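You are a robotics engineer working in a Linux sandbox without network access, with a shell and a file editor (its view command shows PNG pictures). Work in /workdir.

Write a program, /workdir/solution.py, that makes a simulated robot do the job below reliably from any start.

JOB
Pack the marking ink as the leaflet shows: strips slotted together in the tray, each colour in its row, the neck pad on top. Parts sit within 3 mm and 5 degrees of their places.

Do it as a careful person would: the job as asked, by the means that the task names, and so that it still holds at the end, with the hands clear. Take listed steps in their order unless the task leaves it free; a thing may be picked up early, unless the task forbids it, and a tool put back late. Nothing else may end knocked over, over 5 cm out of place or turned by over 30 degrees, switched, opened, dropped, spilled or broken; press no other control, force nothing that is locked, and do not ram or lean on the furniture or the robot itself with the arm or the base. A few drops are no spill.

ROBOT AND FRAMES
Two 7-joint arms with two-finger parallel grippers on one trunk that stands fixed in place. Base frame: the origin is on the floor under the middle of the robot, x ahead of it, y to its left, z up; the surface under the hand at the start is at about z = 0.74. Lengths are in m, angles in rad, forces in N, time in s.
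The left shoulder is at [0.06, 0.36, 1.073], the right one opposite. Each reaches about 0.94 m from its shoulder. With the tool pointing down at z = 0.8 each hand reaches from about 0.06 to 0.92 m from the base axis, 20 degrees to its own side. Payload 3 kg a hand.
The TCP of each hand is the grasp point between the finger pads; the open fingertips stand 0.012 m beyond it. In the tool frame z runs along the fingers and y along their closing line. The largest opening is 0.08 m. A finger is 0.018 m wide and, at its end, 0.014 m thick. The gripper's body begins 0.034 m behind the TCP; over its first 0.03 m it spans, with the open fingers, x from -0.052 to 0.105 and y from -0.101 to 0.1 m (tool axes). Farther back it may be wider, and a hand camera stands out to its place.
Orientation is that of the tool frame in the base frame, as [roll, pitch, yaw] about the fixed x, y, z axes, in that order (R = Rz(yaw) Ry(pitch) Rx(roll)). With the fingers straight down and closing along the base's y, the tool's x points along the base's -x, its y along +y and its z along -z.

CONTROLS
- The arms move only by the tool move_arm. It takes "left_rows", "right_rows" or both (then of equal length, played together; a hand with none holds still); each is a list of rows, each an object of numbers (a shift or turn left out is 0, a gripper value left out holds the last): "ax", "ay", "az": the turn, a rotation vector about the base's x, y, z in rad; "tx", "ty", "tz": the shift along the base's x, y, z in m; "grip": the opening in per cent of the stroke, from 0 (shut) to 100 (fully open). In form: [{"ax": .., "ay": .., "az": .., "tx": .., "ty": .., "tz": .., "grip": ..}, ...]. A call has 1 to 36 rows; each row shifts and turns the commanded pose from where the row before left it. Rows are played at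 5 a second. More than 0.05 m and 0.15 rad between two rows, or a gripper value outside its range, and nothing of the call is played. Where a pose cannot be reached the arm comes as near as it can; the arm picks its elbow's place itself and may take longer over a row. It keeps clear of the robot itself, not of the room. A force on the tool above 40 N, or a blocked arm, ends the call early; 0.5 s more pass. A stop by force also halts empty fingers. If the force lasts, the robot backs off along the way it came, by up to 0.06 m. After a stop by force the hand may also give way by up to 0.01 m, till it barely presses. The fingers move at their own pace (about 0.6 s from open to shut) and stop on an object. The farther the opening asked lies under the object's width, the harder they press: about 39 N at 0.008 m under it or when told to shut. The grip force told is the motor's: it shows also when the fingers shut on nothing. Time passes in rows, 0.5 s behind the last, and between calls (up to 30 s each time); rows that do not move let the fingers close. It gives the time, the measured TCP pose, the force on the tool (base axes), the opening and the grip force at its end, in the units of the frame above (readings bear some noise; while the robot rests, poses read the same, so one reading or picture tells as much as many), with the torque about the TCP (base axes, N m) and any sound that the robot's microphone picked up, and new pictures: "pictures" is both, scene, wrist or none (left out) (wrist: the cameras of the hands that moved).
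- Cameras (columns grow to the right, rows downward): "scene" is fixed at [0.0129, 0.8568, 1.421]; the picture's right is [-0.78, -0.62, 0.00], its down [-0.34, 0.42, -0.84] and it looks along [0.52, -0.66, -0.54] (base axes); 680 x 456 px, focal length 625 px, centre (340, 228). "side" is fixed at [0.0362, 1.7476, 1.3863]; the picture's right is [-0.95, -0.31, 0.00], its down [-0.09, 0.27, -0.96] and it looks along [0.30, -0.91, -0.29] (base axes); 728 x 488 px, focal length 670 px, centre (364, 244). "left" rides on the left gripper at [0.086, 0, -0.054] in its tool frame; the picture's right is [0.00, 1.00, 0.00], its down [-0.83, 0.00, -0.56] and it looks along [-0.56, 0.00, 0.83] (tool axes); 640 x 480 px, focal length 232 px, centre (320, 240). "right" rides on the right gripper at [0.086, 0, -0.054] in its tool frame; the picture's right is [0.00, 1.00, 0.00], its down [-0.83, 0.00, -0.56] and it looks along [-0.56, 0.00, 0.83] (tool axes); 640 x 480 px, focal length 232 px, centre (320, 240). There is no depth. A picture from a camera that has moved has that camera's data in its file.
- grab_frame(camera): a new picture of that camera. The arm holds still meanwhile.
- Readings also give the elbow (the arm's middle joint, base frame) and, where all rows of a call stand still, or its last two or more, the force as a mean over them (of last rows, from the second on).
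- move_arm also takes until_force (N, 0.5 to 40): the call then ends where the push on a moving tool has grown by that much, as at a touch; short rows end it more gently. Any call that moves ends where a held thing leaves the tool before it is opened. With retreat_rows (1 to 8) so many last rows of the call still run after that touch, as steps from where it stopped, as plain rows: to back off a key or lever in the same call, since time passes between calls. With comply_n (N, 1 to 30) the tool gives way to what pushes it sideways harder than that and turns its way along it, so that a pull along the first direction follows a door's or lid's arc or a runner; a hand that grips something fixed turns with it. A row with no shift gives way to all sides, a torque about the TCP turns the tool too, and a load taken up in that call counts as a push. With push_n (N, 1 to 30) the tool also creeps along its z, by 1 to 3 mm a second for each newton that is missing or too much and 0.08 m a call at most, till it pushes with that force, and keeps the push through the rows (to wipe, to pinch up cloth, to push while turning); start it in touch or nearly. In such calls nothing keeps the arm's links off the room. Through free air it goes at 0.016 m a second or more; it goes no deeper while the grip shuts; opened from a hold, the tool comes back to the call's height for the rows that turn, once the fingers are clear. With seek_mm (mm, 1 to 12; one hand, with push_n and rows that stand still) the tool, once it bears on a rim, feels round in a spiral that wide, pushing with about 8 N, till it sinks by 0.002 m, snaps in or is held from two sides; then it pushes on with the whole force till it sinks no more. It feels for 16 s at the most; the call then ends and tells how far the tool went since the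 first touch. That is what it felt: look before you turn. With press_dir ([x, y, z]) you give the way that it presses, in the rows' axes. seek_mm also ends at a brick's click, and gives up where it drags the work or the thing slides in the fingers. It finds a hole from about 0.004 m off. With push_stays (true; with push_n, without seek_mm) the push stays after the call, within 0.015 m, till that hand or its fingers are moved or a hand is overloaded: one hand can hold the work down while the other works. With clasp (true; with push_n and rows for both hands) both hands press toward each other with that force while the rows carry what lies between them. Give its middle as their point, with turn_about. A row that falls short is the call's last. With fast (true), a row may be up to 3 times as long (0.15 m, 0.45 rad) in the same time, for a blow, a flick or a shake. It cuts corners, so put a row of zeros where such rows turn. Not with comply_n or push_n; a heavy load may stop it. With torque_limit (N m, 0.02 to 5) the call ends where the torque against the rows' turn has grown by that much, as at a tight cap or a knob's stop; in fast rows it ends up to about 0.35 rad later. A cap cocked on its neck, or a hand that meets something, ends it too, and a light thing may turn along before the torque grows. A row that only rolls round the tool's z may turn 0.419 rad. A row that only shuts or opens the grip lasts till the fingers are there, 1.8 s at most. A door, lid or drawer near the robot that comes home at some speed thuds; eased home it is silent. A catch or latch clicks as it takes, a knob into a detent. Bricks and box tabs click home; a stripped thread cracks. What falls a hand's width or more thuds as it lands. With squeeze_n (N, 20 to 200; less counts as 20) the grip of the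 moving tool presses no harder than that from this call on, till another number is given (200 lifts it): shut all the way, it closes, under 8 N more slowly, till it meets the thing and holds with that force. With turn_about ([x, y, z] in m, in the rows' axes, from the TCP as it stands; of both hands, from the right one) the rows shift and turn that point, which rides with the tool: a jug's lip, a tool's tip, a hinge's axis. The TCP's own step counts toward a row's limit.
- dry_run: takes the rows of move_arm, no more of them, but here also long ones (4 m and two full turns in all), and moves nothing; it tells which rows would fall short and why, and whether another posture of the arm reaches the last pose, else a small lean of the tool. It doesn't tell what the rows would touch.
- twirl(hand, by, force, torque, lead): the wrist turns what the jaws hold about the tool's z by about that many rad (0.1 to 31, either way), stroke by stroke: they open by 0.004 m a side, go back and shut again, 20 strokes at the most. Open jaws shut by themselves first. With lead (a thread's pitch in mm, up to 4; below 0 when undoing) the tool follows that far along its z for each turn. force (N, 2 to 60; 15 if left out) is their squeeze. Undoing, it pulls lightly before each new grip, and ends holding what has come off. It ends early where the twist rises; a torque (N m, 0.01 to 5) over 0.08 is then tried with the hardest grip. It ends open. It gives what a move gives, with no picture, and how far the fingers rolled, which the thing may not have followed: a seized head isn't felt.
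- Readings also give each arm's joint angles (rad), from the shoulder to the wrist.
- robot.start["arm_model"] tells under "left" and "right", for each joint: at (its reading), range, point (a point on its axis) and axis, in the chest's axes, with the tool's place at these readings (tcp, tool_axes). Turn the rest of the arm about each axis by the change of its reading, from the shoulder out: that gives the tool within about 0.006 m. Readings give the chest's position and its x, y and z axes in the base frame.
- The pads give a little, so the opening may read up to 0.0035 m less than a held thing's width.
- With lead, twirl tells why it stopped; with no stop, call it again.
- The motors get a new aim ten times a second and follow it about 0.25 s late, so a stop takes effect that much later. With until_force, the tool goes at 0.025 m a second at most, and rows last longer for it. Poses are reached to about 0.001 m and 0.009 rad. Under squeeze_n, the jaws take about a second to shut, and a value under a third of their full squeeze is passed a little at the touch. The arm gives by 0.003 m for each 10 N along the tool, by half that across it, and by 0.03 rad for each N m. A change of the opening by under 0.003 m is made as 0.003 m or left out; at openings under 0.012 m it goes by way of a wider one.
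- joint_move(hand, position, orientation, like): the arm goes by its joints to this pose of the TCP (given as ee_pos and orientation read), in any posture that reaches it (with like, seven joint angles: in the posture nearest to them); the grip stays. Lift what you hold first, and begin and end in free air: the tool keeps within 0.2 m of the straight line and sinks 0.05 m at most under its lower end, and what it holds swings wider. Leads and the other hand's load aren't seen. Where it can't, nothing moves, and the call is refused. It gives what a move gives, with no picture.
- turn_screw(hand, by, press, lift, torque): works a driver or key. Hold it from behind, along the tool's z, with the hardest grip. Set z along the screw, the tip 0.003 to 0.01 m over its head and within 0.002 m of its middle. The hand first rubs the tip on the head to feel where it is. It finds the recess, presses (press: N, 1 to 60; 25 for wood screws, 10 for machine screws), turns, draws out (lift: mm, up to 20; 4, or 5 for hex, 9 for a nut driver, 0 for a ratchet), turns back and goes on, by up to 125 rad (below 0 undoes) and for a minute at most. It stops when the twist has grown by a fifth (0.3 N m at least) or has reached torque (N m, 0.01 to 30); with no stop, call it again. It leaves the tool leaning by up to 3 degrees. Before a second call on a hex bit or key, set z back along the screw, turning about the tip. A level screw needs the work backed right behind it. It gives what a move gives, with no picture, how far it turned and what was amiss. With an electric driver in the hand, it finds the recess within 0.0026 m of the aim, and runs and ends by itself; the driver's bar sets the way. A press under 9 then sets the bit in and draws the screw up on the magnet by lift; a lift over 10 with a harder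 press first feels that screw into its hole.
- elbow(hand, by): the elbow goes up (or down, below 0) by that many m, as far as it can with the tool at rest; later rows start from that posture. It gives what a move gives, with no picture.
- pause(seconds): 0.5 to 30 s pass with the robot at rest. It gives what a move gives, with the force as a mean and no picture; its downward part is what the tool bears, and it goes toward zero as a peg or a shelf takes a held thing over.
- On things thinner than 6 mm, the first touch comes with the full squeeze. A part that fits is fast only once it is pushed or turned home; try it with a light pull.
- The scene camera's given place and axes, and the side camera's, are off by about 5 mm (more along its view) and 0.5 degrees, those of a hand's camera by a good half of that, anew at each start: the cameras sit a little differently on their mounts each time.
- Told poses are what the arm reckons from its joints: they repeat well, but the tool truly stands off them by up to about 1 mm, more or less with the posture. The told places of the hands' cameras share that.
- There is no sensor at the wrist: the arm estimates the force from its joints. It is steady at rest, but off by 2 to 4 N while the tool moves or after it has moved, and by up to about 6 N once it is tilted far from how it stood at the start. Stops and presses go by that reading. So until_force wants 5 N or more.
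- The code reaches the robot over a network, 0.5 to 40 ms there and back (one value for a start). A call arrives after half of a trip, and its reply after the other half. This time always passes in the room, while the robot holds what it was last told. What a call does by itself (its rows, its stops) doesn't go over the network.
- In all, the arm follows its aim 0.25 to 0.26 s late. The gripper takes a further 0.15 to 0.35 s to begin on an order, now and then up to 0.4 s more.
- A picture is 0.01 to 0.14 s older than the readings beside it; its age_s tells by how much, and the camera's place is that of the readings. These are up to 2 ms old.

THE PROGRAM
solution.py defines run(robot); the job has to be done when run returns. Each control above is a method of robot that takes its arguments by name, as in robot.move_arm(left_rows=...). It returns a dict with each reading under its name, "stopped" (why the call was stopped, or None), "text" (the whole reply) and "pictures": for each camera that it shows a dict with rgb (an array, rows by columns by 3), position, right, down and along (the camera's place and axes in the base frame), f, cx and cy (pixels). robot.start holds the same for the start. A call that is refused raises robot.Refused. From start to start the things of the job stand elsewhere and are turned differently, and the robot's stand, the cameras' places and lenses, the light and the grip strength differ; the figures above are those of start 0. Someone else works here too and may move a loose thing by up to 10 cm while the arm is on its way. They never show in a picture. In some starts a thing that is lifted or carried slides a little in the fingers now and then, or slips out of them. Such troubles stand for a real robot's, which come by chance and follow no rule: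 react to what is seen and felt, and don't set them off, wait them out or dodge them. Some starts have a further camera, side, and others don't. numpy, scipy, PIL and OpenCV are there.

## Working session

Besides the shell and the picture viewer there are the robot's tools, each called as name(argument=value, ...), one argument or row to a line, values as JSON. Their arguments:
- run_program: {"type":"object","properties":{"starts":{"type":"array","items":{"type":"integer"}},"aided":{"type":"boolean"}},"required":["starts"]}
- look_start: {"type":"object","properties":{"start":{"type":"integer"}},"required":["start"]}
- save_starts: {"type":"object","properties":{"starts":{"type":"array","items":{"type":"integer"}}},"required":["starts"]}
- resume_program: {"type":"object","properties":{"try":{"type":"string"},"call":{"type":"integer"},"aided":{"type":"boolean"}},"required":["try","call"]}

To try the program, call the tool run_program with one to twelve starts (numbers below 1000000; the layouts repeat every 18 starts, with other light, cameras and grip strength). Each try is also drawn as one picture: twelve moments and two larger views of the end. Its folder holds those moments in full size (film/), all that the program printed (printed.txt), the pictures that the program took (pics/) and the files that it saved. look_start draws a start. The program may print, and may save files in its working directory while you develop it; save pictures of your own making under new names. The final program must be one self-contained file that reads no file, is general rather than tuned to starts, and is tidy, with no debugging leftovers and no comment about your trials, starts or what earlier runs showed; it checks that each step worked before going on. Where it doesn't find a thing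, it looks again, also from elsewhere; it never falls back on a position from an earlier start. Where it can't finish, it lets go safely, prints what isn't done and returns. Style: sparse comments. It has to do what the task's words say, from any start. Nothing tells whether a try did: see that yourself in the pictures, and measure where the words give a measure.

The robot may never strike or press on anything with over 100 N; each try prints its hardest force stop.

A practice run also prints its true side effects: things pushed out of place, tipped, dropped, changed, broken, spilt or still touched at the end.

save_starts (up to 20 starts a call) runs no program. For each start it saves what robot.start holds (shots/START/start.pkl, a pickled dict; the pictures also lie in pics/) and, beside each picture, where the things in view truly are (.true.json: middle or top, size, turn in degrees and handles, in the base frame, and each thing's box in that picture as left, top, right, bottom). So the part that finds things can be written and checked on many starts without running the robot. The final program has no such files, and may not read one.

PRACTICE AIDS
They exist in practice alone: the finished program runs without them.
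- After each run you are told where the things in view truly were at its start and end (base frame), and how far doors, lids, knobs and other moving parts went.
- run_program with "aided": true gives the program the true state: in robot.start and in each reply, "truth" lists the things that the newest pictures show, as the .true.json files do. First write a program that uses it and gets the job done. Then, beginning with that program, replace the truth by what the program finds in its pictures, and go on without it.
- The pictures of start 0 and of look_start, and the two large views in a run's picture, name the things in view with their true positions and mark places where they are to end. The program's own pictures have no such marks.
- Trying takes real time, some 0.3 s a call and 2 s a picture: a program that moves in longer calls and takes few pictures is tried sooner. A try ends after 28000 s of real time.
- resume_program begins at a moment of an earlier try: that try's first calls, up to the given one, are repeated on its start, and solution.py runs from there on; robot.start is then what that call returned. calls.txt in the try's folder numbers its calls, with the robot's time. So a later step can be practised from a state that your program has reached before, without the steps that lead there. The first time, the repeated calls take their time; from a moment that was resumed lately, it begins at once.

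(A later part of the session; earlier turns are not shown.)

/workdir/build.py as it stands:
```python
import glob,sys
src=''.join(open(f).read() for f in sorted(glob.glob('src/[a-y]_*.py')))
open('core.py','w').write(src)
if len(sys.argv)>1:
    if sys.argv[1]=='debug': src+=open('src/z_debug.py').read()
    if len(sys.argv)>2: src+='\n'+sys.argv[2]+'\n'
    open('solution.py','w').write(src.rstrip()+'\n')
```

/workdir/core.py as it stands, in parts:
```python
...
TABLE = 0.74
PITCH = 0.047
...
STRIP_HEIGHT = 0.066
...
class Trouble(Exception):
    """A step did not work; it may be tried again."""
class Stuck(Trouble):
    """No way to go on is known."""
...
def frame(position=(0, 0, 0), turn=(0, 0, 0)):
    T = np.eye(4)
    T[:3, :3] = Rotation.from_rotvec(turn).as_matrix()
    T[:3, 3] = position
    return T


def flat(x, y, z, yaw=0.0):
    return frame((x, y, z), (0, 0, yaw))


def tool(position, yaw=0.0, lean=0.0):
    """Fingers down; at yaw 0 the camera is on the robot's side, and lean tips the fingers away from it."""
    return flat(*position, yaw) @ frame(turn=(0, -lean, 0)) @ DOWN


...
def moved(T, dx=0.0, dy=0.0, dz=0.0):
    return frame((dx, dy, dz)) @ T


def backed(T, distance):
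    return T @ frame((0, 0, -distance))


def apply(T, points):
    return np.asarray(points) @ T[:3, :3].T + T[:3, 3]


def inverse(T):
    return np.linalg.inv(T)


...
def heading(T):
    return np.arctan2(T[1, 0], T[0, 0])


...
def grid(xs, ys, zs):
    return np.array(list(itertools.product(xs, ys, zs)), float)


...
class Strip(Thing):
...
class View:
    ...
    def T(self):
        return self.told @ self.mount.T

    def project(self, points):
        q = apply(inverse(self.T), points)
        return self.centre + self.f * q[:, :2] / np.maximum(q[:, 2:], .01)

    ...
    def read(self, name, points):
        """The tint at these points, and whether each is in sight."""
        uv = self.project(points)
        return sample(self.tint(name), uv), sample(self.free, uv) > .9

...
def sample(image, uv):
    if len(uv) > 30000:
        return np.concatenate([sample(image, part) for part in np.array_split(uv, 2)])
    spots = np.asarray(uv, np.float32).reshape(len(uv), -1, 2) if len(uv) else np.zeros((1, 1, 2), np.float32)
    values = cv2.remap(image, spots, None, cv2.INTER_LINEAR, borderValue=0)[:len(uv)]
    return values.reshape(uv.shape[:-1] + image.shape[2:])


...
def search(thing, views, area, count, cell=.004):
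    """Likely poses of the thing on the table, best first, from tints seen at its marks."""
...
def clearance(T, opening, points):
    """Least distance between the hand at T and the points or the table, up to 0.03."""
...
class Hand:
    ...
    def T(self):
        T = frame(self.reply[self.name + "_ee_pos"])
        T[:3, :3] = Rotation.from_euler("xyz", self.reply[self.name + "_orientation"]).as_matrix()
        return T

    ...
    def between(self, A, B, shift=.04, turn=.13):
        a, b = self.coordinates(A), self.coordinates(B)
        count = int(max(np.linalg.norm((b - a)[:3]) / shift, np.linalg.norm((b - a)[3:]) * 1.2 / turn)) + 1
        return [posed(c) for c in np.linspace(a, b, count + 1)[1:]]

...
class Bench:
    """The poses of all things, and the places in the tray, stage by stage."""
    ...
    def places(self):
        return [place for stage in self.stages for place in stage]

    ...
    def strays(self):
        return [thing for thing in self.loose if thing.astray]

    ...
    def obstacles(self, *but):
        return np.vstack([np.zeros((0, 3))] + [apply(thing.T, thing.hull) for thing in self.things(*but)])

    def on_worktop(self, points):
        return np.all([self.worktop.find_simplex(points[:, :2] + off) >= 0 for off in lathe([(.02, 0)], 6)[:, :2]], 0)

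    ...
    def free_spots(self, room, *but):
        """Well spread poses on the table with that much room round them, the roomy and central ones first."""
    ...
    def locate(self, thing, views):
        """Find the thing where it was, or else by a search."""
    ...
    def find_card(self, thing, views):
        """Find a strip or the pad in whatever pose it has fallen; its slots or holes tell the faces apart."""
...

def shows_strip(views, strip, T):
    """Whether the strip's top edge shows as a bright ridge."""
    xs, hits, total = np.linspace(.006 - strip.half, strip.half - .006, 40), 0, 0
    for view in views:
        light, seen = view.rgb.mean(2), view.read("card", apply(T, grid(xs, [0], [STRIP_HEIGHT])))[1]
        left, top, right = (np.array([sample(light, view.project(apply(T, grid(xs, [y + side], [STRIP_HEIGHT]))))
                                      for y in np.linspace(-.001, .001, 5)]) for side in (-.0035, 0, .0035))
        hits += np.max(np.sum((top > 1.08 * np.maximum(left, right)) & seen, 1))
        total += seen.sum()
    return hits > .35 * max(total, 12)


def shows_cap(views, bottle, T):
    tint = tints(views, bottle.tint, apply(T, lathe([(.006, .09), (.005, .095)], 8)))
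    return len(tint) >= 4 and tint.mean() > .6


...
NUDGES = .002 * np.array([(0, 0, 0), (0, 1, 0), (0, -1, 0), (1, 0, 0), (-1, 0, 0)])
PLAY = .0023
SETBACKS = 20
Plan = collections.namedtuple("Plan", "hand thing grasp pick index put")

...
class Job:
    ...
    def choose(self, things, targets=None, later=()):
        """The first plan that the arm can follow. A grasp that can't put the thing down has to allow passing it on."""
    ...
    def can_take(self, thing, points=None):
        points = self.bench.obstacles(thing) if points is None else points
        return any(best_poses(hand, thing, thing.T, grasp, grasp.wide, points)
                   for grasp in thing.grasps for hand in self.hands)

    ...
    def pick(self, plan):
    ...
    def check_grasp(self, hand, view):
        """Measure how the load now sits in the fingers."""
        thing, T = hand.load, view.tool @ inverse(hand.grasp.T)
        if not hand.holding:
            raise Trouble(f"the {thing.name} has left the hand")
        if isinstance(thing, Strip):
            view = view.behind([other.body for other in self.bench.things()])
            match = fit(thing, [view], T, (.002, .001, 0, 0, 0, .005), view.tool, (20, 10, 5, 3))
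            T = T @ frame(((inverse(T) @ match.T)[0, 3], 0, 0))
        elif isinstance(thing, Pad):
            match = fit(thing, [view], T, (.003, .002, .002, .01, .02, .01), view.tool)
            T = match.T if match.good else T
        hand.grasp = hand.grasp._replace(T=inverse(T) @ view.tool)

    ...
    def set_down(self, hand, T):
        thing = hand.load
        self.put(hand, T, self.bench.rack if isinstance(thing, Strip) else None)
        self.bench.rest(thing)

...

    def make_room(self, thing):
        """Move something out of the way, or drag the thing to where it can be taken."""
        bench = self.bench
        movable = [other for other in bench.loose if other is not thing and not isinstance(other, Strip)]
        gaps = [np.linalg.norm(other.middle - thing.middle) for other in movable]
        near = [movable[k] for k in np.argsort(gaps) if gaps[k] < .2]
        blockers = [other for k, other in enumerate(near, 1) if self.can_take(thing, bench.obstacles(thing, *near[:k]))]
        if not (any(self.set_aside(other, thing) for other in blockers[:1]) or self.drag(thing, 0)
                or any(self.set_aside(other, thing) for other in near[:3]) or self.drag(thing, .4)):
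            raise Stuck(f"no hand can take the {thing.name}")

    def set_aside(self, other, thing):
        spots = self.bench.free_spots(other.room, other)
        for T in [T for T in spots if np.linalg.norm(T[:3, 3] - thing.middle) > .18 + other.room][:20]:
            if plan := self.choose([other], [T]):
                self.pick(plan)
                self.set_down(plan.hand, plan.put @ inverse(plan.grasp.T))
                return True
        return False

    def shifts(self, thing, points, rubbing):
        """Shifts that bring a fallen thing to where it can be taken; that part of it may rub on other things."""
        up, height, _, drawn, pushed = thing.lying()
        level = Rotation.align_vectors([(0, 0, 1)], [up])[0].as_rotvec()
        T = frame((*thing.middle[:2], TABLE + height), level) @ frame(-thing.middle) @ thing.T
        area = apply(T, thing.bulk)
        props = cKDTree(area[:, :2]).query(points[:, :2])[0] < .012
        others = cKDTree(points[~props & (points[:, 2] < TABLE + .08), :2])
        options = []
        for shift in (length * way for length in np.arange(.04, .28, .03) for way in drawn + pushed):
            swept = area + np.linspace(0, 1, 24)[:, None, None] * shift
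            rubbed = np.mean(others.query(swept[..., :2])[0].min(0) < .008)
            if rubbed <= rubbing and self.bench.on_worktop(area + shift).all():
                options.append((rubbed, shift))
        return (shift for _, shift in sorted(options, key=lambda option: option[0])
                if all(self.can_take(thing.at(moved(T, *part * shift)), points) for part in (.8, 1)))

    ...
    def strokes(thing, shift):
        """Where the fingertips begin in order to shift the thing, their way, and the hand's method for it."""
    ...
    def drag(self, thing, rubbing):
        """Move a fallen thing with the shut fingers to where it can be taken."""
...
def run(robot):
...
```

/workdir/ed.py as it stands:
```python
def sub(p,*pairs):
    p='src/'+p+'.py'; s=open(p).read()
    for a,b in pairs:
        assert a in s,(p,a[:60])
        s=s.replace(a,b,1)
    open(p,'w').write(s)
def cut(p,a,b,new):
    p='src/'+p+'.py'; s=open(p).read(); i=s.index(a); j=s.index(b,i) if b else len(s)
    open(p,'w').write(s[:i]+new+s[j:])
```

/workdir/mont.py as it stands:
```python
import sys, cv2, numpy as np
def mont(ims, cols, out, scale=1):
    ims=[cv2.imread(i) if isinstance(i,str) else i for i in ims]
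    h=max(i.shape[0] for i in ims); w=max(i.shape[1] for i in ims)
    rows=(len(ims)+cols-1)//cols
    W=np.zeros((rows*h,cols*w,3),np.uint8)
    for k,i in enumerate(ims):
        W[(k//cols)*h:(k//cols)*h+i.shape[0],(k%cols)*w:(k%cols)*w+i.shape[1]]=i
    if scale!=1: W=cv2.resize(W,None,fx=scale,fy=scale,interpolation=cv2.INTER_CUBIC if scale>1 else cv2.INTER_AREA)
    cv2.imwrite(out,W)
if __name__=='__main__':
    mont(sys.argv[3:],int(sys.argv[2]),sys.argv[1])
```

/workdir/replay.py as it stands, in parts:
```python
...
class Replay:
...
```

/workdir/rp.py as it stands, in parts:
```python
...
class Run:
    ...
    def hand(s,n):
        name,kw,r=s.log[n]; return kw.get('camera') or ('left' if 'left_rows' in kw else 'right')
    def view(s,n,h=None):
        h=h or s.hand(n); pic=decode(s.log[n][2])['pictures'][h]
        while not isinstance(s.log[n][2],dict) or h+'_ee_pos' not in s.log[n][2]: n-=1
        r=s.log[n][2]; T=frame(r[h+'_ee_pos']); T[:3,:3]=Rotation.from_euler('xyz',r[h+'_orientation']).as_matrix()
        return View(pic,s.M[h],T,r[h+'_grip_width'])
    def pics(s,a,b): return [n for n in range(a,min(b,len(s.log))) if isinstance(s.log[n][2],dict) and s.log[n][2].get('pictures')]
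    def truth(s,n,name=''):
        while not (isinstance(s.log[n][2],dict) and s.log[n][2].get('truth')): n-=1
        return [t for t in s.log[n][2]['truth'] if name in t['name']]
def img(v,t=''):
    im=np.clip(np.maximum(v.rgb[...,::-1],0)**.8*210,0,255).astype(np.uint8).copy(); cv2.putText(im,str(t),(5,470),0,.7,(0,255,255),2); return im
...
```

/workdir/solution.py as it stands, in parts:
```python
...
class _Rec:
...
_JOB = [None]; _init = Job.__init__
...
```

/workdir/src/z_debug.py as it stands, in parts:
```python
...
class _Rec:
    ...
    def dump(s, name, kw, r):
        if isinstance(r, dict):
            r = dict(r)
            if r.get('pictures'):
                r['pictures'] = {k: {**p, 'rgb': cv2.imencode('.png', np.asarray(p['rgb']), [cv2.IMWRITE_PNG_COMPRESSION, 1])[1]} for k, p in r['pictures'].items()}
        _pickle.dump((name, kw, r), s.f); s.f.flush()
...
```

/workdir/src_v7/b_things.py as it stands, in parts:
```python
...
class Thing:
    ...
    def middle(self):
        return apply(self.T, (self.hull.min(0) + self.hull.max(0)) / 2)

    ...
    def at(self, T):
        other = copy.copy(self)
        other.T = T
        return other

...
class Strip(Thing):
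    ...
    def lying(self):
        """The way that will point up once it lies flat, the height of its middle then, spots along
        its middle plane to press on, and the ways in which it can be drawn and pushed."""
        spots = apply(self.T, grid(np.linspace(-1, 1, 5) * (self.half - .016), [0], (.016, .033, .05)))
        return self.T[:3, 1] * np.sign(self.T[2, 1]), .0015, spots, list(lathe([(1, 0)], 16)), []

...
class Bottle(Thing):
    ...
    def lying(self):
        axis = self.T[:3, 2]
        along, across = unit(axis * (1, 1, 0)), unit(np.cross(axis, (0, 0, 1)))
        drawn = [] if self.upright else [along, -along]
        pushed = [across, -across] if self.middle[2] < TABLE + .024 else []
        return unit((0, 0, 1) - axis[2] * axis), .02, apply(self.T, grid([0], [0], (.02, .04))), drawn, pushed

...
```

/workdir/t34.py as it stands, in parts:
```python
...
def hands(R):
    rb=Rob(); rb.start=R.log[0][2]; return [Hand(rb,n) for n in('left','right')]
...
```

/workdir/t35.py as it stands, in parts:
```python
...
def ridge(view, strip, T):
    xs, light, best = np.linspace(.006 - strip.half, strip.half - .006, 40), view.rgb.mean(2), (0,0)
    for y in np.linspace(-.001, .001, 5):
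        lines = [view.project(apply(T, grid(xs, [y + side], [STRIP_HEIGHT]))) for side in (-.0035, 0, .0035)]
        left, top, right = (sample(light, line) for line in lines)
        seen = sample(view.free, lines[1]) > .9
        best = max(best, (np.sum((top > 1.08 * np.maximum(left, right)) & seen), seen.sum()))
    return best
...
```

```bash
cd /workdir && sed -n '/^class Strip/,/^class Pad\|^class Rack\|^class Bottle/p' src/b_things.py | head -80; cat replay.py; cat offl.py | head -40; grep -h "check_grasp .* strip" runs/02[3-7]*/dbg.txt | awk '{print $6,$7,$8}' | sed 's/[sch]//g' | python -c "
import sys,numpy as np
a=np.loadtxt(sys.stdin); print(len(a)); print(np.percentile(a,[0,1,3,10,50,90,97,99,100],axis=0).round(2))"
```

```text
class Strip(Thing):
    tint, entry = "card", STRIP_HEIGHT

    def __init__(self, long, slot=None):
        self.name, self.slot = "long strip" if long else "short strip", slot
        self.half = half = .0915 if long else .068
        faces = (-.0015, .0015)
        self.parts = [np.vstack([grid((-half, half), faces, (.006, STRIP_HEIGHT - .006)),
                                 grid((.0035 - half, half - .0035), faces, (0, STRIP_HEIGHT))])]
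        self.hull = grid(np.linspace(-half, half, 24), [0], np.linspace(0, STRIP_HEIGHT, 6))
        self.face = grid((-half, half), [0], (0, STRIP_HEIGHT))[[0, 1, 3, 2]]
        self.gaps = grid((-PITCH, 0, PITCH) if long else (-PITCH / 2, PITCH / 2), [0],
                         .033 + np.linspace(.003, .026, 8) * (1 if long else -1))
        self.grasps = [Grasp(tool((x, 0, STRIP_HEIGHT - depth), 0, lean), 2 * abs(lean) + 30 * abs(x), .003, .016, .014)
                       for x in ((0, -.0235, .0235, -.06, .06) if long else (0, -PITCH, PITCH))
                       for lean, depth in ((0, .009), (-.15, .008), (.12, .006), (-.3, .005), (-.4, .004))]
        # For a strip that has fallen: by its faces anywhere round its border, or else by both long edges.
        along = np.linspace(.011 - half, half - .011, 5)
        for lean in np.arange(-5, 7) * np.pi / 6:
            x, z = -np.sign(round(np.sin(lean), 1)), np.sign(round(np.cos(lean), 1))
            spots = grid([x * along[-1]] if x else along, [0], .033 + .022 * np.array([z] if z else (-1, 0, 1)))
            self.grasps += [Grasp(tool(spot, 0, lean), 3, .003, .016, .014, "hold") for spot in spots]
        for x, side, lean in itertools.product(along, (-1, 1), (0, -.4, .25)):
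            T = frame((x, 0, .033), (side * np.pi / 2, 0, 0)) @ tool((0, 0, .009 * abs(np.sin(lean)) + .0005), 0, lean)
            self.grasps.append(Grasp(backed(T, .012), 5 + 2 * abs(lean), STRIP_HEIGHT, .08, .08, "lift"))

    def lying(self):
        """The way that will point up once it lies flat, the height of its middle then, spots along
        its middle plane to press on, and the ways in which it can be drawn and pushed."""
        spots = apply(self.T, grid(np.linspace(-1, 1, 5) * (self.half - .016), [0], (.016, .033, .05)))
        return self.T[:3, 1] * np.sign(self.T[2, 1]), .0015, spots, list(lathe([(1, 0)], 16)), []

    def rims(self, eye):
        if abs(eye[1]) < .35 * np.linalg.norm(eye):
            return super().rims(eye)
        toward = np.array([0, np.sign(eye[1]), 0])
        out = np.repeat([(1, 0, 0), (-1, 0, 0)], len(self.gaps), 0)
        return np.tile(self.gaps, (2, 1)) + .0018 * out + .0015 * toward, np.cross(toward, out)


class Rack(Thing):
from rp import *
class Halt(BaseException): pass
class Replay:
    class Refused(Exception): pass
    def __init__(s,d,upto):
        s.log=read(d); s.n=0; s.upto=upto; s.start=decode(s.log[0][2])
    def __getattr__(s,name):
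        if name.startswith('__'): raise AttributeError(name)
        def call(**kw):
            s.n+=1
            if s.n>s.upto: raise Halt
            nm,k,r=s.log[s.n]; assert nm==name,(s.n,nm,name)
            if isinstance(r,str): raise s.Refused(r)
            return decode(r)
        return call
def replay(d,upto):
    job=Job(Replay(d,upto))
    try: job.work()
    except Halt: pass
    for h in job.hands: h.robot=None; h.reply={k:v for k,v in h.reply.items() if k!='pictures'}
    return job
if __name__=='__main__':
    import sys
    pickle.dump(replay(sys.argv[1],int(sys.argv[2])),open('job.pkl','wb'))
from eps import *
import time
_start=Run('013_start31').log[0][2]
class Rob:
    start=_start
    class Refused(Exception): pass
def job_for(B):
    j=Job(Rob()); j.bench=B; j.survey=lambda s:None
    for h in j.hands:
        h.aim=h.rest; h.reaches=lambda goals:True
        def go(*goals,h=h,**k): h.aim=goals[-1]
        h.go=go; h.wipe=lambda start,way,j=j,h=h:setattr(j,'wiped',(h.name,start,way))
    return j
LAY=pickle.load(open('layouts.pkl','rb'))
def strays():
    seen=[]
    for d,a,B in pickle.load(open('strays.pkl','rb')):
        for st in B.strays:
            if st.merit<3.5 and '013' in d or any(dd==d and np.linalg.norm(st.middle-m)<.01 for dd,m in seen): continue
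            seen.append((d,st.middle)); C=copy.deepcopy(B); C.scattered=[t for t in C.scattered if not t.astray]+[st]
            C.worktop=LAY[int(d.split('start')[1])%18].worktop
            yield d,a,C,st
if __name__=='__main__':
  for d,a,B,st in strays():
    j=job_for(B); t0=time.time(); p=j.choose([st]); r=''
    if p: r='%s %s cost %.1f'%(p.hand.name,p.grasp.use,p.grasp.cost)
    else: r='DRAG %s'%(j.drag(st,0) or j.drag(st,.4) and "dirty")
    print(d[-2:],a,st.name[0],st.middle.round(3),'n%.0f'%np.degrees(np.arccos(abs(st.T[2,1]))),'tray' if B.tray.covers(st.middle) else '',r,'%.0fs'%(time.time()-t0))
201
[[0.00e+00 0.00e+00 0.00e+00]
 [0.00e+00 0.00e+00 0.00e+00]
 [7.30e-01 0.00e+00 2.00e+00]
 [8.80e-01 0.00e+00 1.10e+01]
 [9.70e-01 0.00e+00 2.00e+01]
 [1.00e+00 0.00e+00 5.30e+01]
 [1.00e+00 3.00e-02 6.50e+01]
 [1.00e+00 6.00e-02 7.40e+01]
 [1.00e+00 4.70e-01 1.09e+02]]
```

```bash
cd /workdir && python - <<'E'
from rp import *
R=Run('038_start261'); a=R.pics(38,63)
R2=Run('038_start262'); b=R2.pics(198,216)
print(a,b)
mont([img(R.view(n),n) for n in (a[-1],a[-6])]+[img(R2.view(n),n) for n in (b[-1],b[-4])],2,'v/a.png')
E
```

```text
[38, 40, 41, 44, 46, 48, 50, 52, 54, 56, 58, 60, 62] [198, 201, 203, 205, 207, 209, 211, 213, 215]
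```

View /workdir/v/a.png

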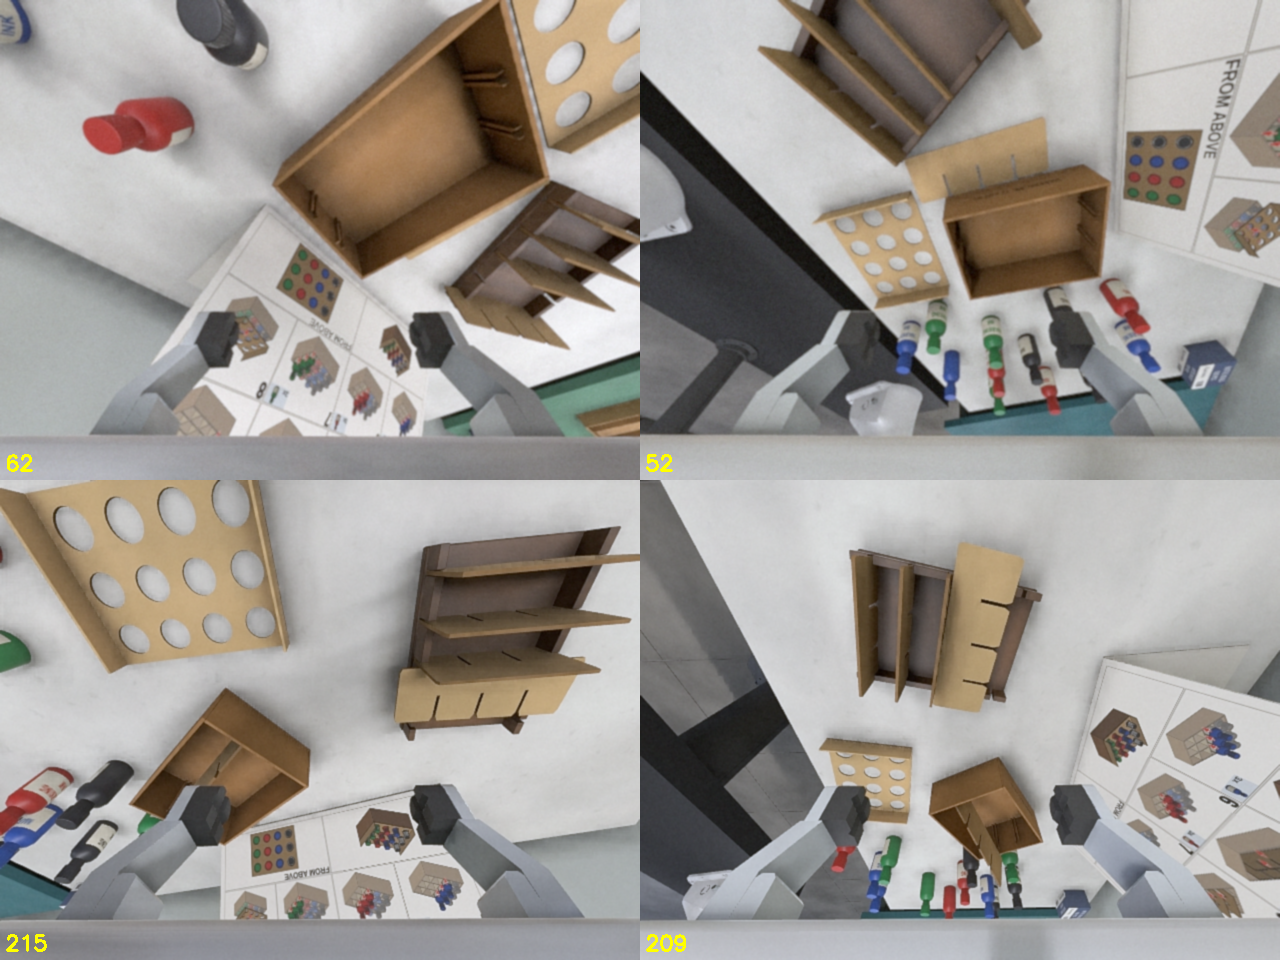

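```bash
cd /workdir && cp solution.py sol038.py && cat > replay2.py <<'E'
"""replay2.py MODULE RUN N OUT: replays a debug build (also with forced drops); saves bench, hands and the last views."""
import sys,os,importlib,pickle,io
import replay as rpl, core
S=importlib.import_module(sys.argv[1])
rob=rpl.Replay(sys.argv[2],int(sys.argv[3])); out=os.path.abspath(sys.argv[4])
os.makedirs('/tmp/rep%d'%os.getpid(),exist_ok=True); os.chdir('/tmp/rep%d'%os.getpid())
S._Rec.dump=lambda *a:None
ts=S.Bench.take_stock; last=[]
def ts2(s,views,former=()):
    last[:]=[S.copy.deepcopy(s),list(views),list(former)]; return ts(s,views,former)
S.Bench.take_stock=ts2
try: S.run(rob)
except rpl.Halt: pass
job=S._JOB[0]
for h in job.hands: h.robot=None; h.reply={k:v for k,v in h.reply.items() if k!='pictures'}
open(out,'wb').write(pickle.dumps((job,last)))
E
cat > ld.py <<'E'
import pickle,core
from core import *
class U(pickle.Unpickler):
    def find_class(s,m,n): return super().find_class('core' if m.startswith('sol') else m,n)
def load(f):
    job,last=U(open(f,'rb')).load()
    job.survey=lambda s:None
    for h in job.hands:
        h.reaches=lambda goals:True; h.settle=lambda:None
        def go(*goals,h=h,**k): h.aim=goals[-1]
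        h.go=go
    return job,last
E
(python replay2.py sol038 038_start261 62 j261.pkl & python replay2.py sol038 038_start262 215 j262.pkl; wait) 2>&1 | tail -5
cat > t84.py <<'E'
from ld import *
job,last=load('j261.pkl'); B=job.bench; st=B.strays[0]; pts=B.obstacles(st)
print([(t.name,t.T[:2,3].round(3),round(np.degrees(heading(t.T)))) for t in (B.tray,B.rack,B.pad,B.leaflet)])
for rub in (0,.4):
    sh=list(job.shifts(st,pts,rub)); print(rub,len(sh),[s[:2].round(2) for s in sh[:12]])
    for shift in sh[:3]:
        best=max((min(clearance(p,0,pts) for p in [start]+job.hands[0].between(start,moved(start,*way),.015)),lean,round(yaw,1),tip.round(3)) if 1 else 0
            for (tip,way,m) in job.strokes(st,shift) for lean in (0,-.4,.4,.8) for yaw in np.radians(np.arange(0,360,30)) for start in [backed(tool(tip,yaw,lean),.012+.009*abs(lean))] if 1 for _ in [0]) if 0 else None
        c=[(min(clearance(p,0,pts) for p in [start]+job.hands[0].between(start,moved(start,*way),.015)),lean,round(yaw,1)) for (tip,way,m) in job.strokes(st,shift) for lean in (0,-.4,.4,.8) for yaw in np.radians(np.arange(0,360,30)) for start in [backed(tool(tip,yaw,lean),.012+.009*abs(lean))]]
        print(max(c))
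E
python t84.py
```

```text
[('tray', array([0.543, 0.07 ]), -9), ('strip rack', array([0.493, 0.328]), -67), ('neck pad', array([0.333, 0.1  ]), 82), ('leaflet', array([0.682, 0.109]), -5)]
0 0 []
0.4 0 []
```

```bash
cd /workdir && sed -n '/^class Leaflet/,/^class \|^def /p' src/b_things.py | head -24; cat > t85.py <<'E'
from ld import *
job,last=load('j261.pkl'); B=job.bench; thing=B.strays[0]; points=B.obstacles(thing)
up, height, _, drawn, pushed = thing.lying()
level = Rotation.align_vectors([(0, 0, 1)], [up])[0].as_rotvec()
T = frame((*thing.middle[:2], TABLE + height), level) @ frame(-thing.middle) @ thing.T
area = apply(T, thing.bulk)
props = cKDTree(area[:, :2]).query(points[:, :2])[0] < .012
others = cKDTree(points[~props & (points[:, 2] < TABLE + .08), :2])
for way in drawn[-2:]+drawn[:10]:
    row=''
    for L in np.arange(.04,.4,.03):
        shift=L*way; swept = area + np.linspace(0, 1, 24)[:, None, None] * shift
        rubbed = np.mean(others.query(swept[..., :2])[0].min(0) < .008)
        row+=' %3d%s%s'%(100*rubbed,' ' if B.on_worktop(area+shift).all() else 'w','T' if job.can_take(thing.at(moved(T,*shift)),points) else ' ')
    print('%4.0f'%np.degrees(np.arctan2(way[1],way[0])),row)
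E
python t85.py
```

```text
class Leaflet(Thing):
    """Known by its 'from above' panel, whose middle is at u = 0."""
    name, tint = "leaflet", "print"
    yaws = np.radians(np.arange(-60, 61, 4))
    turns = (0,)
    rows = [on_sheet([u], (.0305, .0525, .0745)) for u in (-.033, -.011, .011, .033)]
    parts = [on_sheet((-.045, .045), (.019, .087))]
    marks = [("ink", np.vstack(rows), 1.5), ("card", on_sheet((-.022, 0, .022), (.0415, .0635)), .7),
             ("print", on_sheet((-.04, -.02, 0, .02, .04), (.024, .082)), .5),
             ("print", on_sheet((-.053, .053), (.0305, .0525, .0745)), -1),
             ("print", on_sheet((-.03, 0, .03), (.011, .095)), -1)]
    hull = on_sheet(np.linspace(-.315, .113, 36), np.linspace(0, .31, 28))


class Place:
 -45   13    20    31    46    56    67    78    89   100   100   100   100   100  
 -23    9    13    33    44    61    77    90    98   100   100   100w  100w  100w 
   0    2     3    20    35    48    62    76    92   100   100w  100w  100w  100w 
  23    3     3    20    32    48    65    76    87    95   100   100w  100w  100w 
  45    8    13    24    49    68    83    89    96    99   100   100   100   100  
  68   15    31    55    70    75    75    74    83    84    85 T  85 T  85 T  85 T
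  90   18    46    77    96   100   100   100   100   100   100 T 100 T 100 T 100 T
 112   23    45    75    90    94    95    95 T  95 T  95 T  95 T  93 T  93 T  95 T
 135   19    35    58    75    83 T  83 T  85 T  83 T  83wT  83wT  83wT  82wT  81wT
 158   11    23    33    47    50    54 T  51wT  50wT  51wT  51wT  51wT  51wT  51wT
 180    3    11    21    26    38    59wT  63wT  68wT  78wT  85wT  88wT  87wT  83wT
-158   10    28    43    56    71 T  85 T  89wT  93wT  97wT 100wT 100wT 100wT  99wT
```

```bash
cd /workdir && cat > t86.py <<'E'
from ld import *
import time
job,last=load('j261.pkl'); B=job.bench; st=B.strays[0]; pts=B.obstacles(st,B.pad)
for rub in (0,.4): print(rub,[s[:2].round(2) for s in job.shifts(st,pts,rub)][:6])
job,(B,views,former)=load('j262.pkl'); print(len(views))
def frac(views,strip,T):
    xs=np.linspace(.006 - strip.half, strip.half - .006, 40); H=np.zeros(40); N=np.zeros(40)
    for view in views:
        light, seen = view.rgb.mean(2), view.read("card", apply(T, grid(xs, [0], [STRIP_HEIGHT])))[1]
        left, top, right = (np.array([sample(light, view.project(apply(T, grid(xs, [y + side], [STRIP_HEIGHT])))) for y in np.linspace(-.001, .001, 5)]) for side in (-.0035, 0, .0035))
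        h=(top > 1.08 * np.maximum(left, right)) & seen; H+=h[h.sum(1).argmax()]; N+=seen
    return [round(H[k].sum()/max(N[k].sum(),1),2) for k in np.split(np.arange(40),4)], N.sum()
B.locate(B.tray,views)
for p in B.places[:2]: print(frac(views,Strip(True),B.tray.T@p.at),frac(views[:4],Strip(True),B.tray.T@p.at))
for v in (views,views[:4]):
    C=copy.deepcopy(B); C.scattered=[]
    for k in range(2):
        s=Strip(True); t=time.time()
        if C.find_card(s,v): C.scattered.append(s); print(s.middle.round(3),s.T[:3,2].round(2),time.time()-t)
        else: print('none')
E
python t86.py
```

```text
0 []
0.4 [array([-0.1,  0. ]), array([-0.13,  0.  ]), array([-0.16,  0.  ]), array([-0.04, -0.09]), array([-0.09, -0.04]), array([-0.05, -0.12])]
12
([np.float64(0.59), np.float64(0.21), np.float64(0.3), np.float64(0.0)], np.float64(167.0)) ([np.float64(0.35), np.float64(0.0), np.float64(0.06), np.float64(0.0)], np.float64(70.0))
([np.float64(0.0), np.float64(0.0), np.float64(0.07), np.float64(0.0)], np.float64(185.0)) ([np.float64(0.0), np.float64(0.0), np.float64(0.1), np.float64(0.0)], np.float64(70.0))
[0.756 0.367 0.776] [ 0.97 -0.23 -0.01] 2.7762451171875
none
[0.762 0.365 0.776] [ 0.98 -0.17 -0.07] 0.8348395824432373
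none
```

```bash
cd /workdir && cat > t87.py <<'E'
from rp import *
import glob,sys
def frac(views,strip,T):
    xs=np.linspace(.006 - strip.half, strip.half - .006, 40); H=np.zeros(40); N=np.zeros(40)
    for view in views:
        light, seen = view.rgb.mean(2), view.read("card", apply(T, grid(xs, [0], [STRIP_HEIGHT])))[1]
        left, top, right = (np.array([sample(light, view.project(apply(T, grid(xs, [y + side], [STRIP_HEIGHT])))) for y in np.linspace(-.001, .001, 5)]) for side in (-.0035, 0, .0035))
        h=(top > 1.08 * np.maximum(left, right)) & seen; H+=h[h.sum(1).argmax()]; N+=seen
    return H.sum()/max(N.sum(),12), min(H[k].sum()/max(N[k].sum(),6) for k in np.split(np.arange(40),2))
out=[]
for d in sorted(glob.glob('runs/0[123]*_start*/dbg.txt')):
    txt=open(d).read(); d=d.split('/')[1]
    if not re.search(r'seated \w+ strip True',txt): continue
    first=int(re.search(r'^(\d+) \d+s seated \w+ strip True',txt,re.M)[1]); m=re.search(r'^(\d+) \d+s seated \w+ bottle',txt,re.M); lastn=int(m[1]) if m else 1e9
    ev=[(int(n),list(map(float,p.split(',')))) for n,p in re.findall(r'^(\d+) \d+s locate tray \((.*?)\)',txt,re.M) if first<int(n)<lastn][:4]
    if not ev: continue
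    try: R=Run(d)
    except Exception: continue
    for n,p in ev:
        t0=max([int(x) for x in re.findall(r'^!! TROUBLE (\d+)',txt,re.M)+re.findall(r'^(\d+) \d+s (?:seated|wipe|push)',txt,re.M) if int(x)<n])
        views=[R.view(k) for k in R.pics(t0+1,n+1) if len(R.log[k][2]['pictures'])==1]
        tray=flat(*p[:3],np.radians(p[3])); tr=R.truth(n,'strip')
        if not views or not any('truth' in R.log[k][2] for k in [0]): continue
        tr=sum([R.truth(k,'strip') for k in R.pics(t0+1,n+1)],[])
        for long,at in [(True,flat(0,y,.004)) for y in (-PITCH/2,PITCH/2)]+[(False,flat(x,0,.004,np.pi/2)) for x in (-PITCH,0,PITCH)]:
            T=tray@at; c=apply(T,(0,0,.033)); dist=min([np.linalg.norm(t['centre']-c) for t in tr if ('long' in t['name'])==long]+[1])
            out.append((d,n,len(views),dist,*frac(views,Strip(long),T)))
pickle.dump(out,open('t87.pkl','wb'))
a=np.array([o[2:] for o in out]); np.set_printoptions(linewidth=150)
for name,k in (('in,4',(a[:,1]<.004)&(a[:,0]<=4)),('in,more',(a[:,1]<.004)&(a[:,0]>4)),('near',(a[:,1]>=.004)&(a[:,1]<.045)),('out',a[:,1]>=.045)):
    print(name,k.sum(),np.percentile(a[k,2],[0,5,25,50,95,100]).round(2),np.percentile(a[k,3],[0,5,25,50,95,100]).round(2))
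for o in out:
    if o[3]>=.004 and o[4]>.3: print(o[0],o[1],o[2],np.round(o[3:],3))
E
time python t87.py
```

```text
in,4 221 [0.08 0.4  0.7  0.83 1.   1.  ] [0.   0.23 0.62 0.79 1.   1.  ]
in,more 186 [0.16 0.51 0.7  0.82 1.   1.  ] [0.11 0.39 0.67 0.78 0.99 1.  ]
near 13 [0.   0.   0.01 0.02 0.13 0.15] [0.   0.   0.   0.   0.02 0.03]
out 420 [0.   0.   0.   0.01 0.05 0.12] [0.   0.   0.   0.   0.03 0.11]
real	2m47.157s
user	2m43.009s
sys	0m3.256s
```

```bash
cd /workdir && grep -A4 "check_grasp .* strip" runs/0[23]*/dbg.txt | awk '/check_grasp/{c=substr($7,2)+0; s=substr($6,2)+0; p=(c>0.15||s<0.6); if(p) {sub(/runs\//,"",$1); sub(/\/dbg.txt/,"",$1); printf "\n%s %s %s %s %s %s %s | ",$1,$4,$6,$7,$8,$9,$(NF-4)" "$(NF-3)" "$(NF-2)" t"$NF}; next} p&&/feel|TROUBLE/{printf "%s ",($3=="feel")?$4:"TR"}' | cut -c1-130; sed -n '/^def fit/,/^def /p' src/c_see.py | head -60; grep -n "class Match" -A16 src/c_see.py
```

```text
021_start44:64 long s0.22 c0.78 h12 [0.0 [-8.4 -0.3 -1.9] t22 | 31.4 30.3 25.3 
021_start44:249 short s0.00 c0.00 h0 [0.0 [-0.1 0.1 0.0] t0 | 3.0 
021_start47:138 long s0.21 c0.77 h10 [-0.0 [-7.8 -0.4 -1.8] t22 | 54.5 51.6 49.3 
021_start49:118 long s0.53 c0.10 h27 [-0.6 [-2.8 -0.0 0.4] t8 | 11.0 0.0 
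021_start49:132 long s0.00 c1.00 h0 [0.0 [-6.2 -0.3 0.8] t0 | 41.5 21.5 
021_start50:135 long s0.20 c0.80 h11 [0.0 [-8.7 -0.6 -1.6] t22 | 31.3 25.9 17.0 
022_start57:199 long s0.00 c0.00 h0 [0.0 [-0.2 0.1 -0.4] t0 | 0.0 
023_start206:79 short s0.00 c0.00 h0 [0.0 [-0.2 -0.6 0.3] t0 | 2.6 
025_start219:67 short s0.00 c0.00 h0 [0.0 [-0.7 0.0 -0.1] t0 | 2.9 
025_start220:45 long s0.52 c0.47 h24 [2.6 [-1.0 -0.2 -0.5] t0 | 2.9 
025_start226:67 short s0.00 c0.00 h0 [0.0 [0.1 -0.4 -0.2] t0 | 3.1 
026_start224:79 short s0.00 c0.00 h0 [-0.0 [-0.6 -0.1 -0.3] t0 | 3.0 
028_start260:200 short s0.00 c0.00 h0 [-0.0 [-1.0 0.2 0.5] t0 | 3.1 
038_start262:185 long s0.17 c0.79 h10 [-0.0 [-20.9 0.5 -6.3] t10 | 12.3 28.7 TR 
def fit(thing, views, T, slack=None, about=None, reaches=(10, 6, 3, 2, 2), mount=None):
    """Move T till the thing's outline lies on the edges in the views. slack: how far it may be off, along
    and round the axes of about. With mount, that camera's seat and the swell of its edges are fitted too."""
    start = F = frame(T[:3, 3]) if about is None else about
    link = inverse(F) @ T
    prior = np.r_[slack or thing.slack, (.004,) * 3 + (.006,) * 3 + (.3,) if mount else (0,) * 7]
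    free = prior > 0
    for reach in reaches:
        rows, errors, limits, total, bare = [np.zeros((0, 13))], [[]], [[]], 0, 0
        for view in views:
            own, uv, normal = view.outline(thing, F @ link)
            offset, empty = view.edges(thing, uv, normal, reach)
            ok, seen = np.isfinite(offset), inverse(view.T) @ F
            limit = .7 + .0003 * view.f / apply(seen @ link, own)[:, 2]
            total += len(own)
            bare += np.sum(empty & ~(abs(offset) < limit + .3))
            p, normal = apply(link, own[ok]), normal[ok]
            q = apply(seen, p)
            g = view.f / q[:, 2:] * np.c_[normal, -(normal * q[:, :2]).sum(1) / q[:, 2]]
            h = g @ seen[:3, :3]
            camera = np.c_[-g, -np.cross(q, g), np.ones(len(q))] * (view.mount is mount)
            rows.append(np.c_[h, np.cross(p, h), camera])
            errors.append(offset[ok] - view.mount.swell)
            limits.append(limit[ok])
        J, e = np.vstack(rows)[:, free], np.concatenate(errors)
        sofar = np.r_[twist(inverse(start) @ F), (*twist(mount.T), mount.swell) if mount else (0,) * 7][free]
        stiff, x = 1 / prior[free] ** 2, np.zeros(free.sum())
        for scale in (reach, reach / 2, reach / 4, reach / 5):
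            w = 1 / (1 + ((e - J @ x) / scale) ** 2) ** 2
            H = J.T @ (J * w[:, None]) + np.diag(stiff)
            x = np.linalg.solve(H, J.T @ (w * e) - stiff * sofar)
        step = np.zeros(13)
        step[free] = x
        F = F @ frame(step[:3], step[3:6])
        if mount:
            mount.T = mount.T @ frame(step[6:9], step[9:12])
            mount.swell += step[12]
    return Match(F @ link, int(np.sum(abs(e - J @ x) < np.concatenate(limits))), total, bare)


def search(thing, views, area, count, cell=.004):
186:class Match:
187-    """A fitted pose; hits: outline points that agree; share: their part of those in sight; clash: the
188-    part that lies over bare table instead."""
189-
190-    def __init__(self, T, hits, total, bare):
191-        self.T, self.hits = T, hits
192-        self.share, self.clash = hits / max(total, 1), bare / max(hits + bare, 1)
193-
194-    @property
195-    def good(self):
196-        return self.hits >= 20 and self.share > .35 and self.clash < .27 and self.share - self.clash > .2
197-
198-    @property
199-    def fair(self):
200-        """Enough for a thing that is expected there."""
201-        return self.good or self.hits >= 20 and self.share > .22 and self.clash < .15
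202-
```

```bash
cd /workdir && cat > e4.py <<'E'
from ed import *
sub('f_job',
('''            T = T @ frame(((inverse(T) @ match.T)[0, 3], 0, 0))
''','''            if match.clash > .6:
                hand.grasp = hand.grasp._replace(use="hold")
                raise Trouble(f"the {thing.name} sits askew in the fingers")
            T = T @ frame(((inverse(T) @ match.T)[0, 3], 0, 0))
'''))
cut('f_job','    def make_room(self, thing):','    def shifts(','''    def make_room(self, thing):
        """Move something out of the way, or drag the thing to where it can be taken."""
        bench, around = self.bench, cKDTree(apply(thing.T, thing.hull)[:, :2])
        gaps = {other: around.query(apply(other.T, other.hull)[:, :2])[0].min()
                for other in bench.loose if other is not thing and not isinstance(other, Strip)}
        near = sorted((other for other in gaps if gaps[other] < ELBOW_ROOM), key=gaps.get)
        blockers = [other for k, other in enumerate(near, 1) if self.can_take(thing, bench.obstacles(thing, *near[:k]))]
        if not (any(self.set_aside(other, around) for other in blockers[:1]) or self.drag(thing, 0)
                or any(self.set_aside(other, around) for other in near[:3]) or self.drag(thing, .4)):
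            raise Stuck(f"no hand can take the {thing.name}")

    def set_aside(self, thing, around):
        spots = self.bench.free_spots(thing.room, thing)
        for T in [T for T in spots if around.query(T[:2, 3])[0] > ELBOW_ROOM + thing.room][:20]:
            if plan := self.choose([thing], [T]):
                self.pick(plan)
                self.set_down(plan.hand, plan.put @ inverse(plan.grasp.T))
                return True
        return False

''')
sub('f_job',('PLAY = .0023\n','PLAY = .0023\nELBOW_ROOM = .13\n'))
cut('e_job','def shows_strip(','def shows_cap(','''def shows_strip(views, strip, T):
    """Whether both halves of the strip's top edge show as a bright ridge."""
    xs, hits, total = np.linspace(.006 - strip.half, strip.half - .006, 40), np.zeros(40), np.zeros(40)
    for view in views:
        light, seen = view.rgb.mean(2), view.read("card", apply(T, grid(xs, [0], [STRIP_HEIGHT])))[1]
        left, top, right = (np.array([sample(light, view.project(apply(T, grid(xs, [y + side], [STRIP_HEIGHT]))))
                                      for y in np.linspace(-.001, .001, 5)]) for side in (-.0035, 0, .0035))
        hits += max((top > 1.08 * np.maximum(left, right)) & seen, key=np.sum)
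        total += seen
    return hits.sum() > .35 * max(total.sum(), 12) and all(
        hits[half].sum() >= .25 * total[half].sum() for half in (xs < 0, xs > 0))


''')
E
python e4.py && python build.py && grep -n "room" src/b_things.py && cat > t88.py <<'E'
exec(open('t87.py').read().split('out=[]')[0])
from ld import load
job,(B,views,former)=load('j262.pkl'); B.locate(B.tray,views); print(frac(views,Strip(True),B.tray.T@B.places[0].at),shows_strip(views,Strip(True),B.tray.T@B.places[0].at))
res=[]
for d in sorted(glob.glob('runs/02[3478]_start*/dbg.txt')):
    txt=open(d).read(); R=Run(d.split('/')[1])
    for n,p,kind in re.findall(r'^(\d+) \d+s refresh tray \((.*?)\).*\n\d+ \d+s seated (\w+) strip True',txt,re.M):
        p=list(map(float,p.split(','))); tray=flat(*p[:3],np.radians(p[3])); v=R.view(int(n)); long=kind=='long'
        ats=[flat(0,y,.004) for y in (-PITCH/2,PITCH/2)] if long else [flat(x,0,.004,np.pi/2) for x in (-PITCH,0,PITCH)]
        T=min((tray@a for a in ats),key=lambda T:abs((inverse(T)@v.tool)[1,3])); res.append((*frac([v],Strip(long),T),shows_strip([v],Strip(long),T)))
res=np.array(res); print(len(res),np.percentile(res,[0,1,5,25,50],axis=0).round(2))
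E
python t88.py
```

```text
12:    that it may be let go; room: how much free table it needs; astray: it does not stand as it should."""
70:    name, tint, entry, room = "neck pad", "card", .03, .13
167:    entry, leeway, room, yaws = STRIP_HEIGHT, .04, .035, [0.0]
(np.float64(0.3592814371257485), np.float64(0.19298245614035087)) False
169 [[0.75 0.55 1.  ]
 [0.86 0.77 1.  ]
 [0.9  0.85 1.  ]
 [0.92 0.9  1.  ]
 [1.   1.   1.  ]]
```

```bash
cd /workdir && python build.py debug "_DROPS={'strip':.25}; _MAX=4; _UPTO=5" && cp solution.py sol039.py
```

```text
(no output)
```

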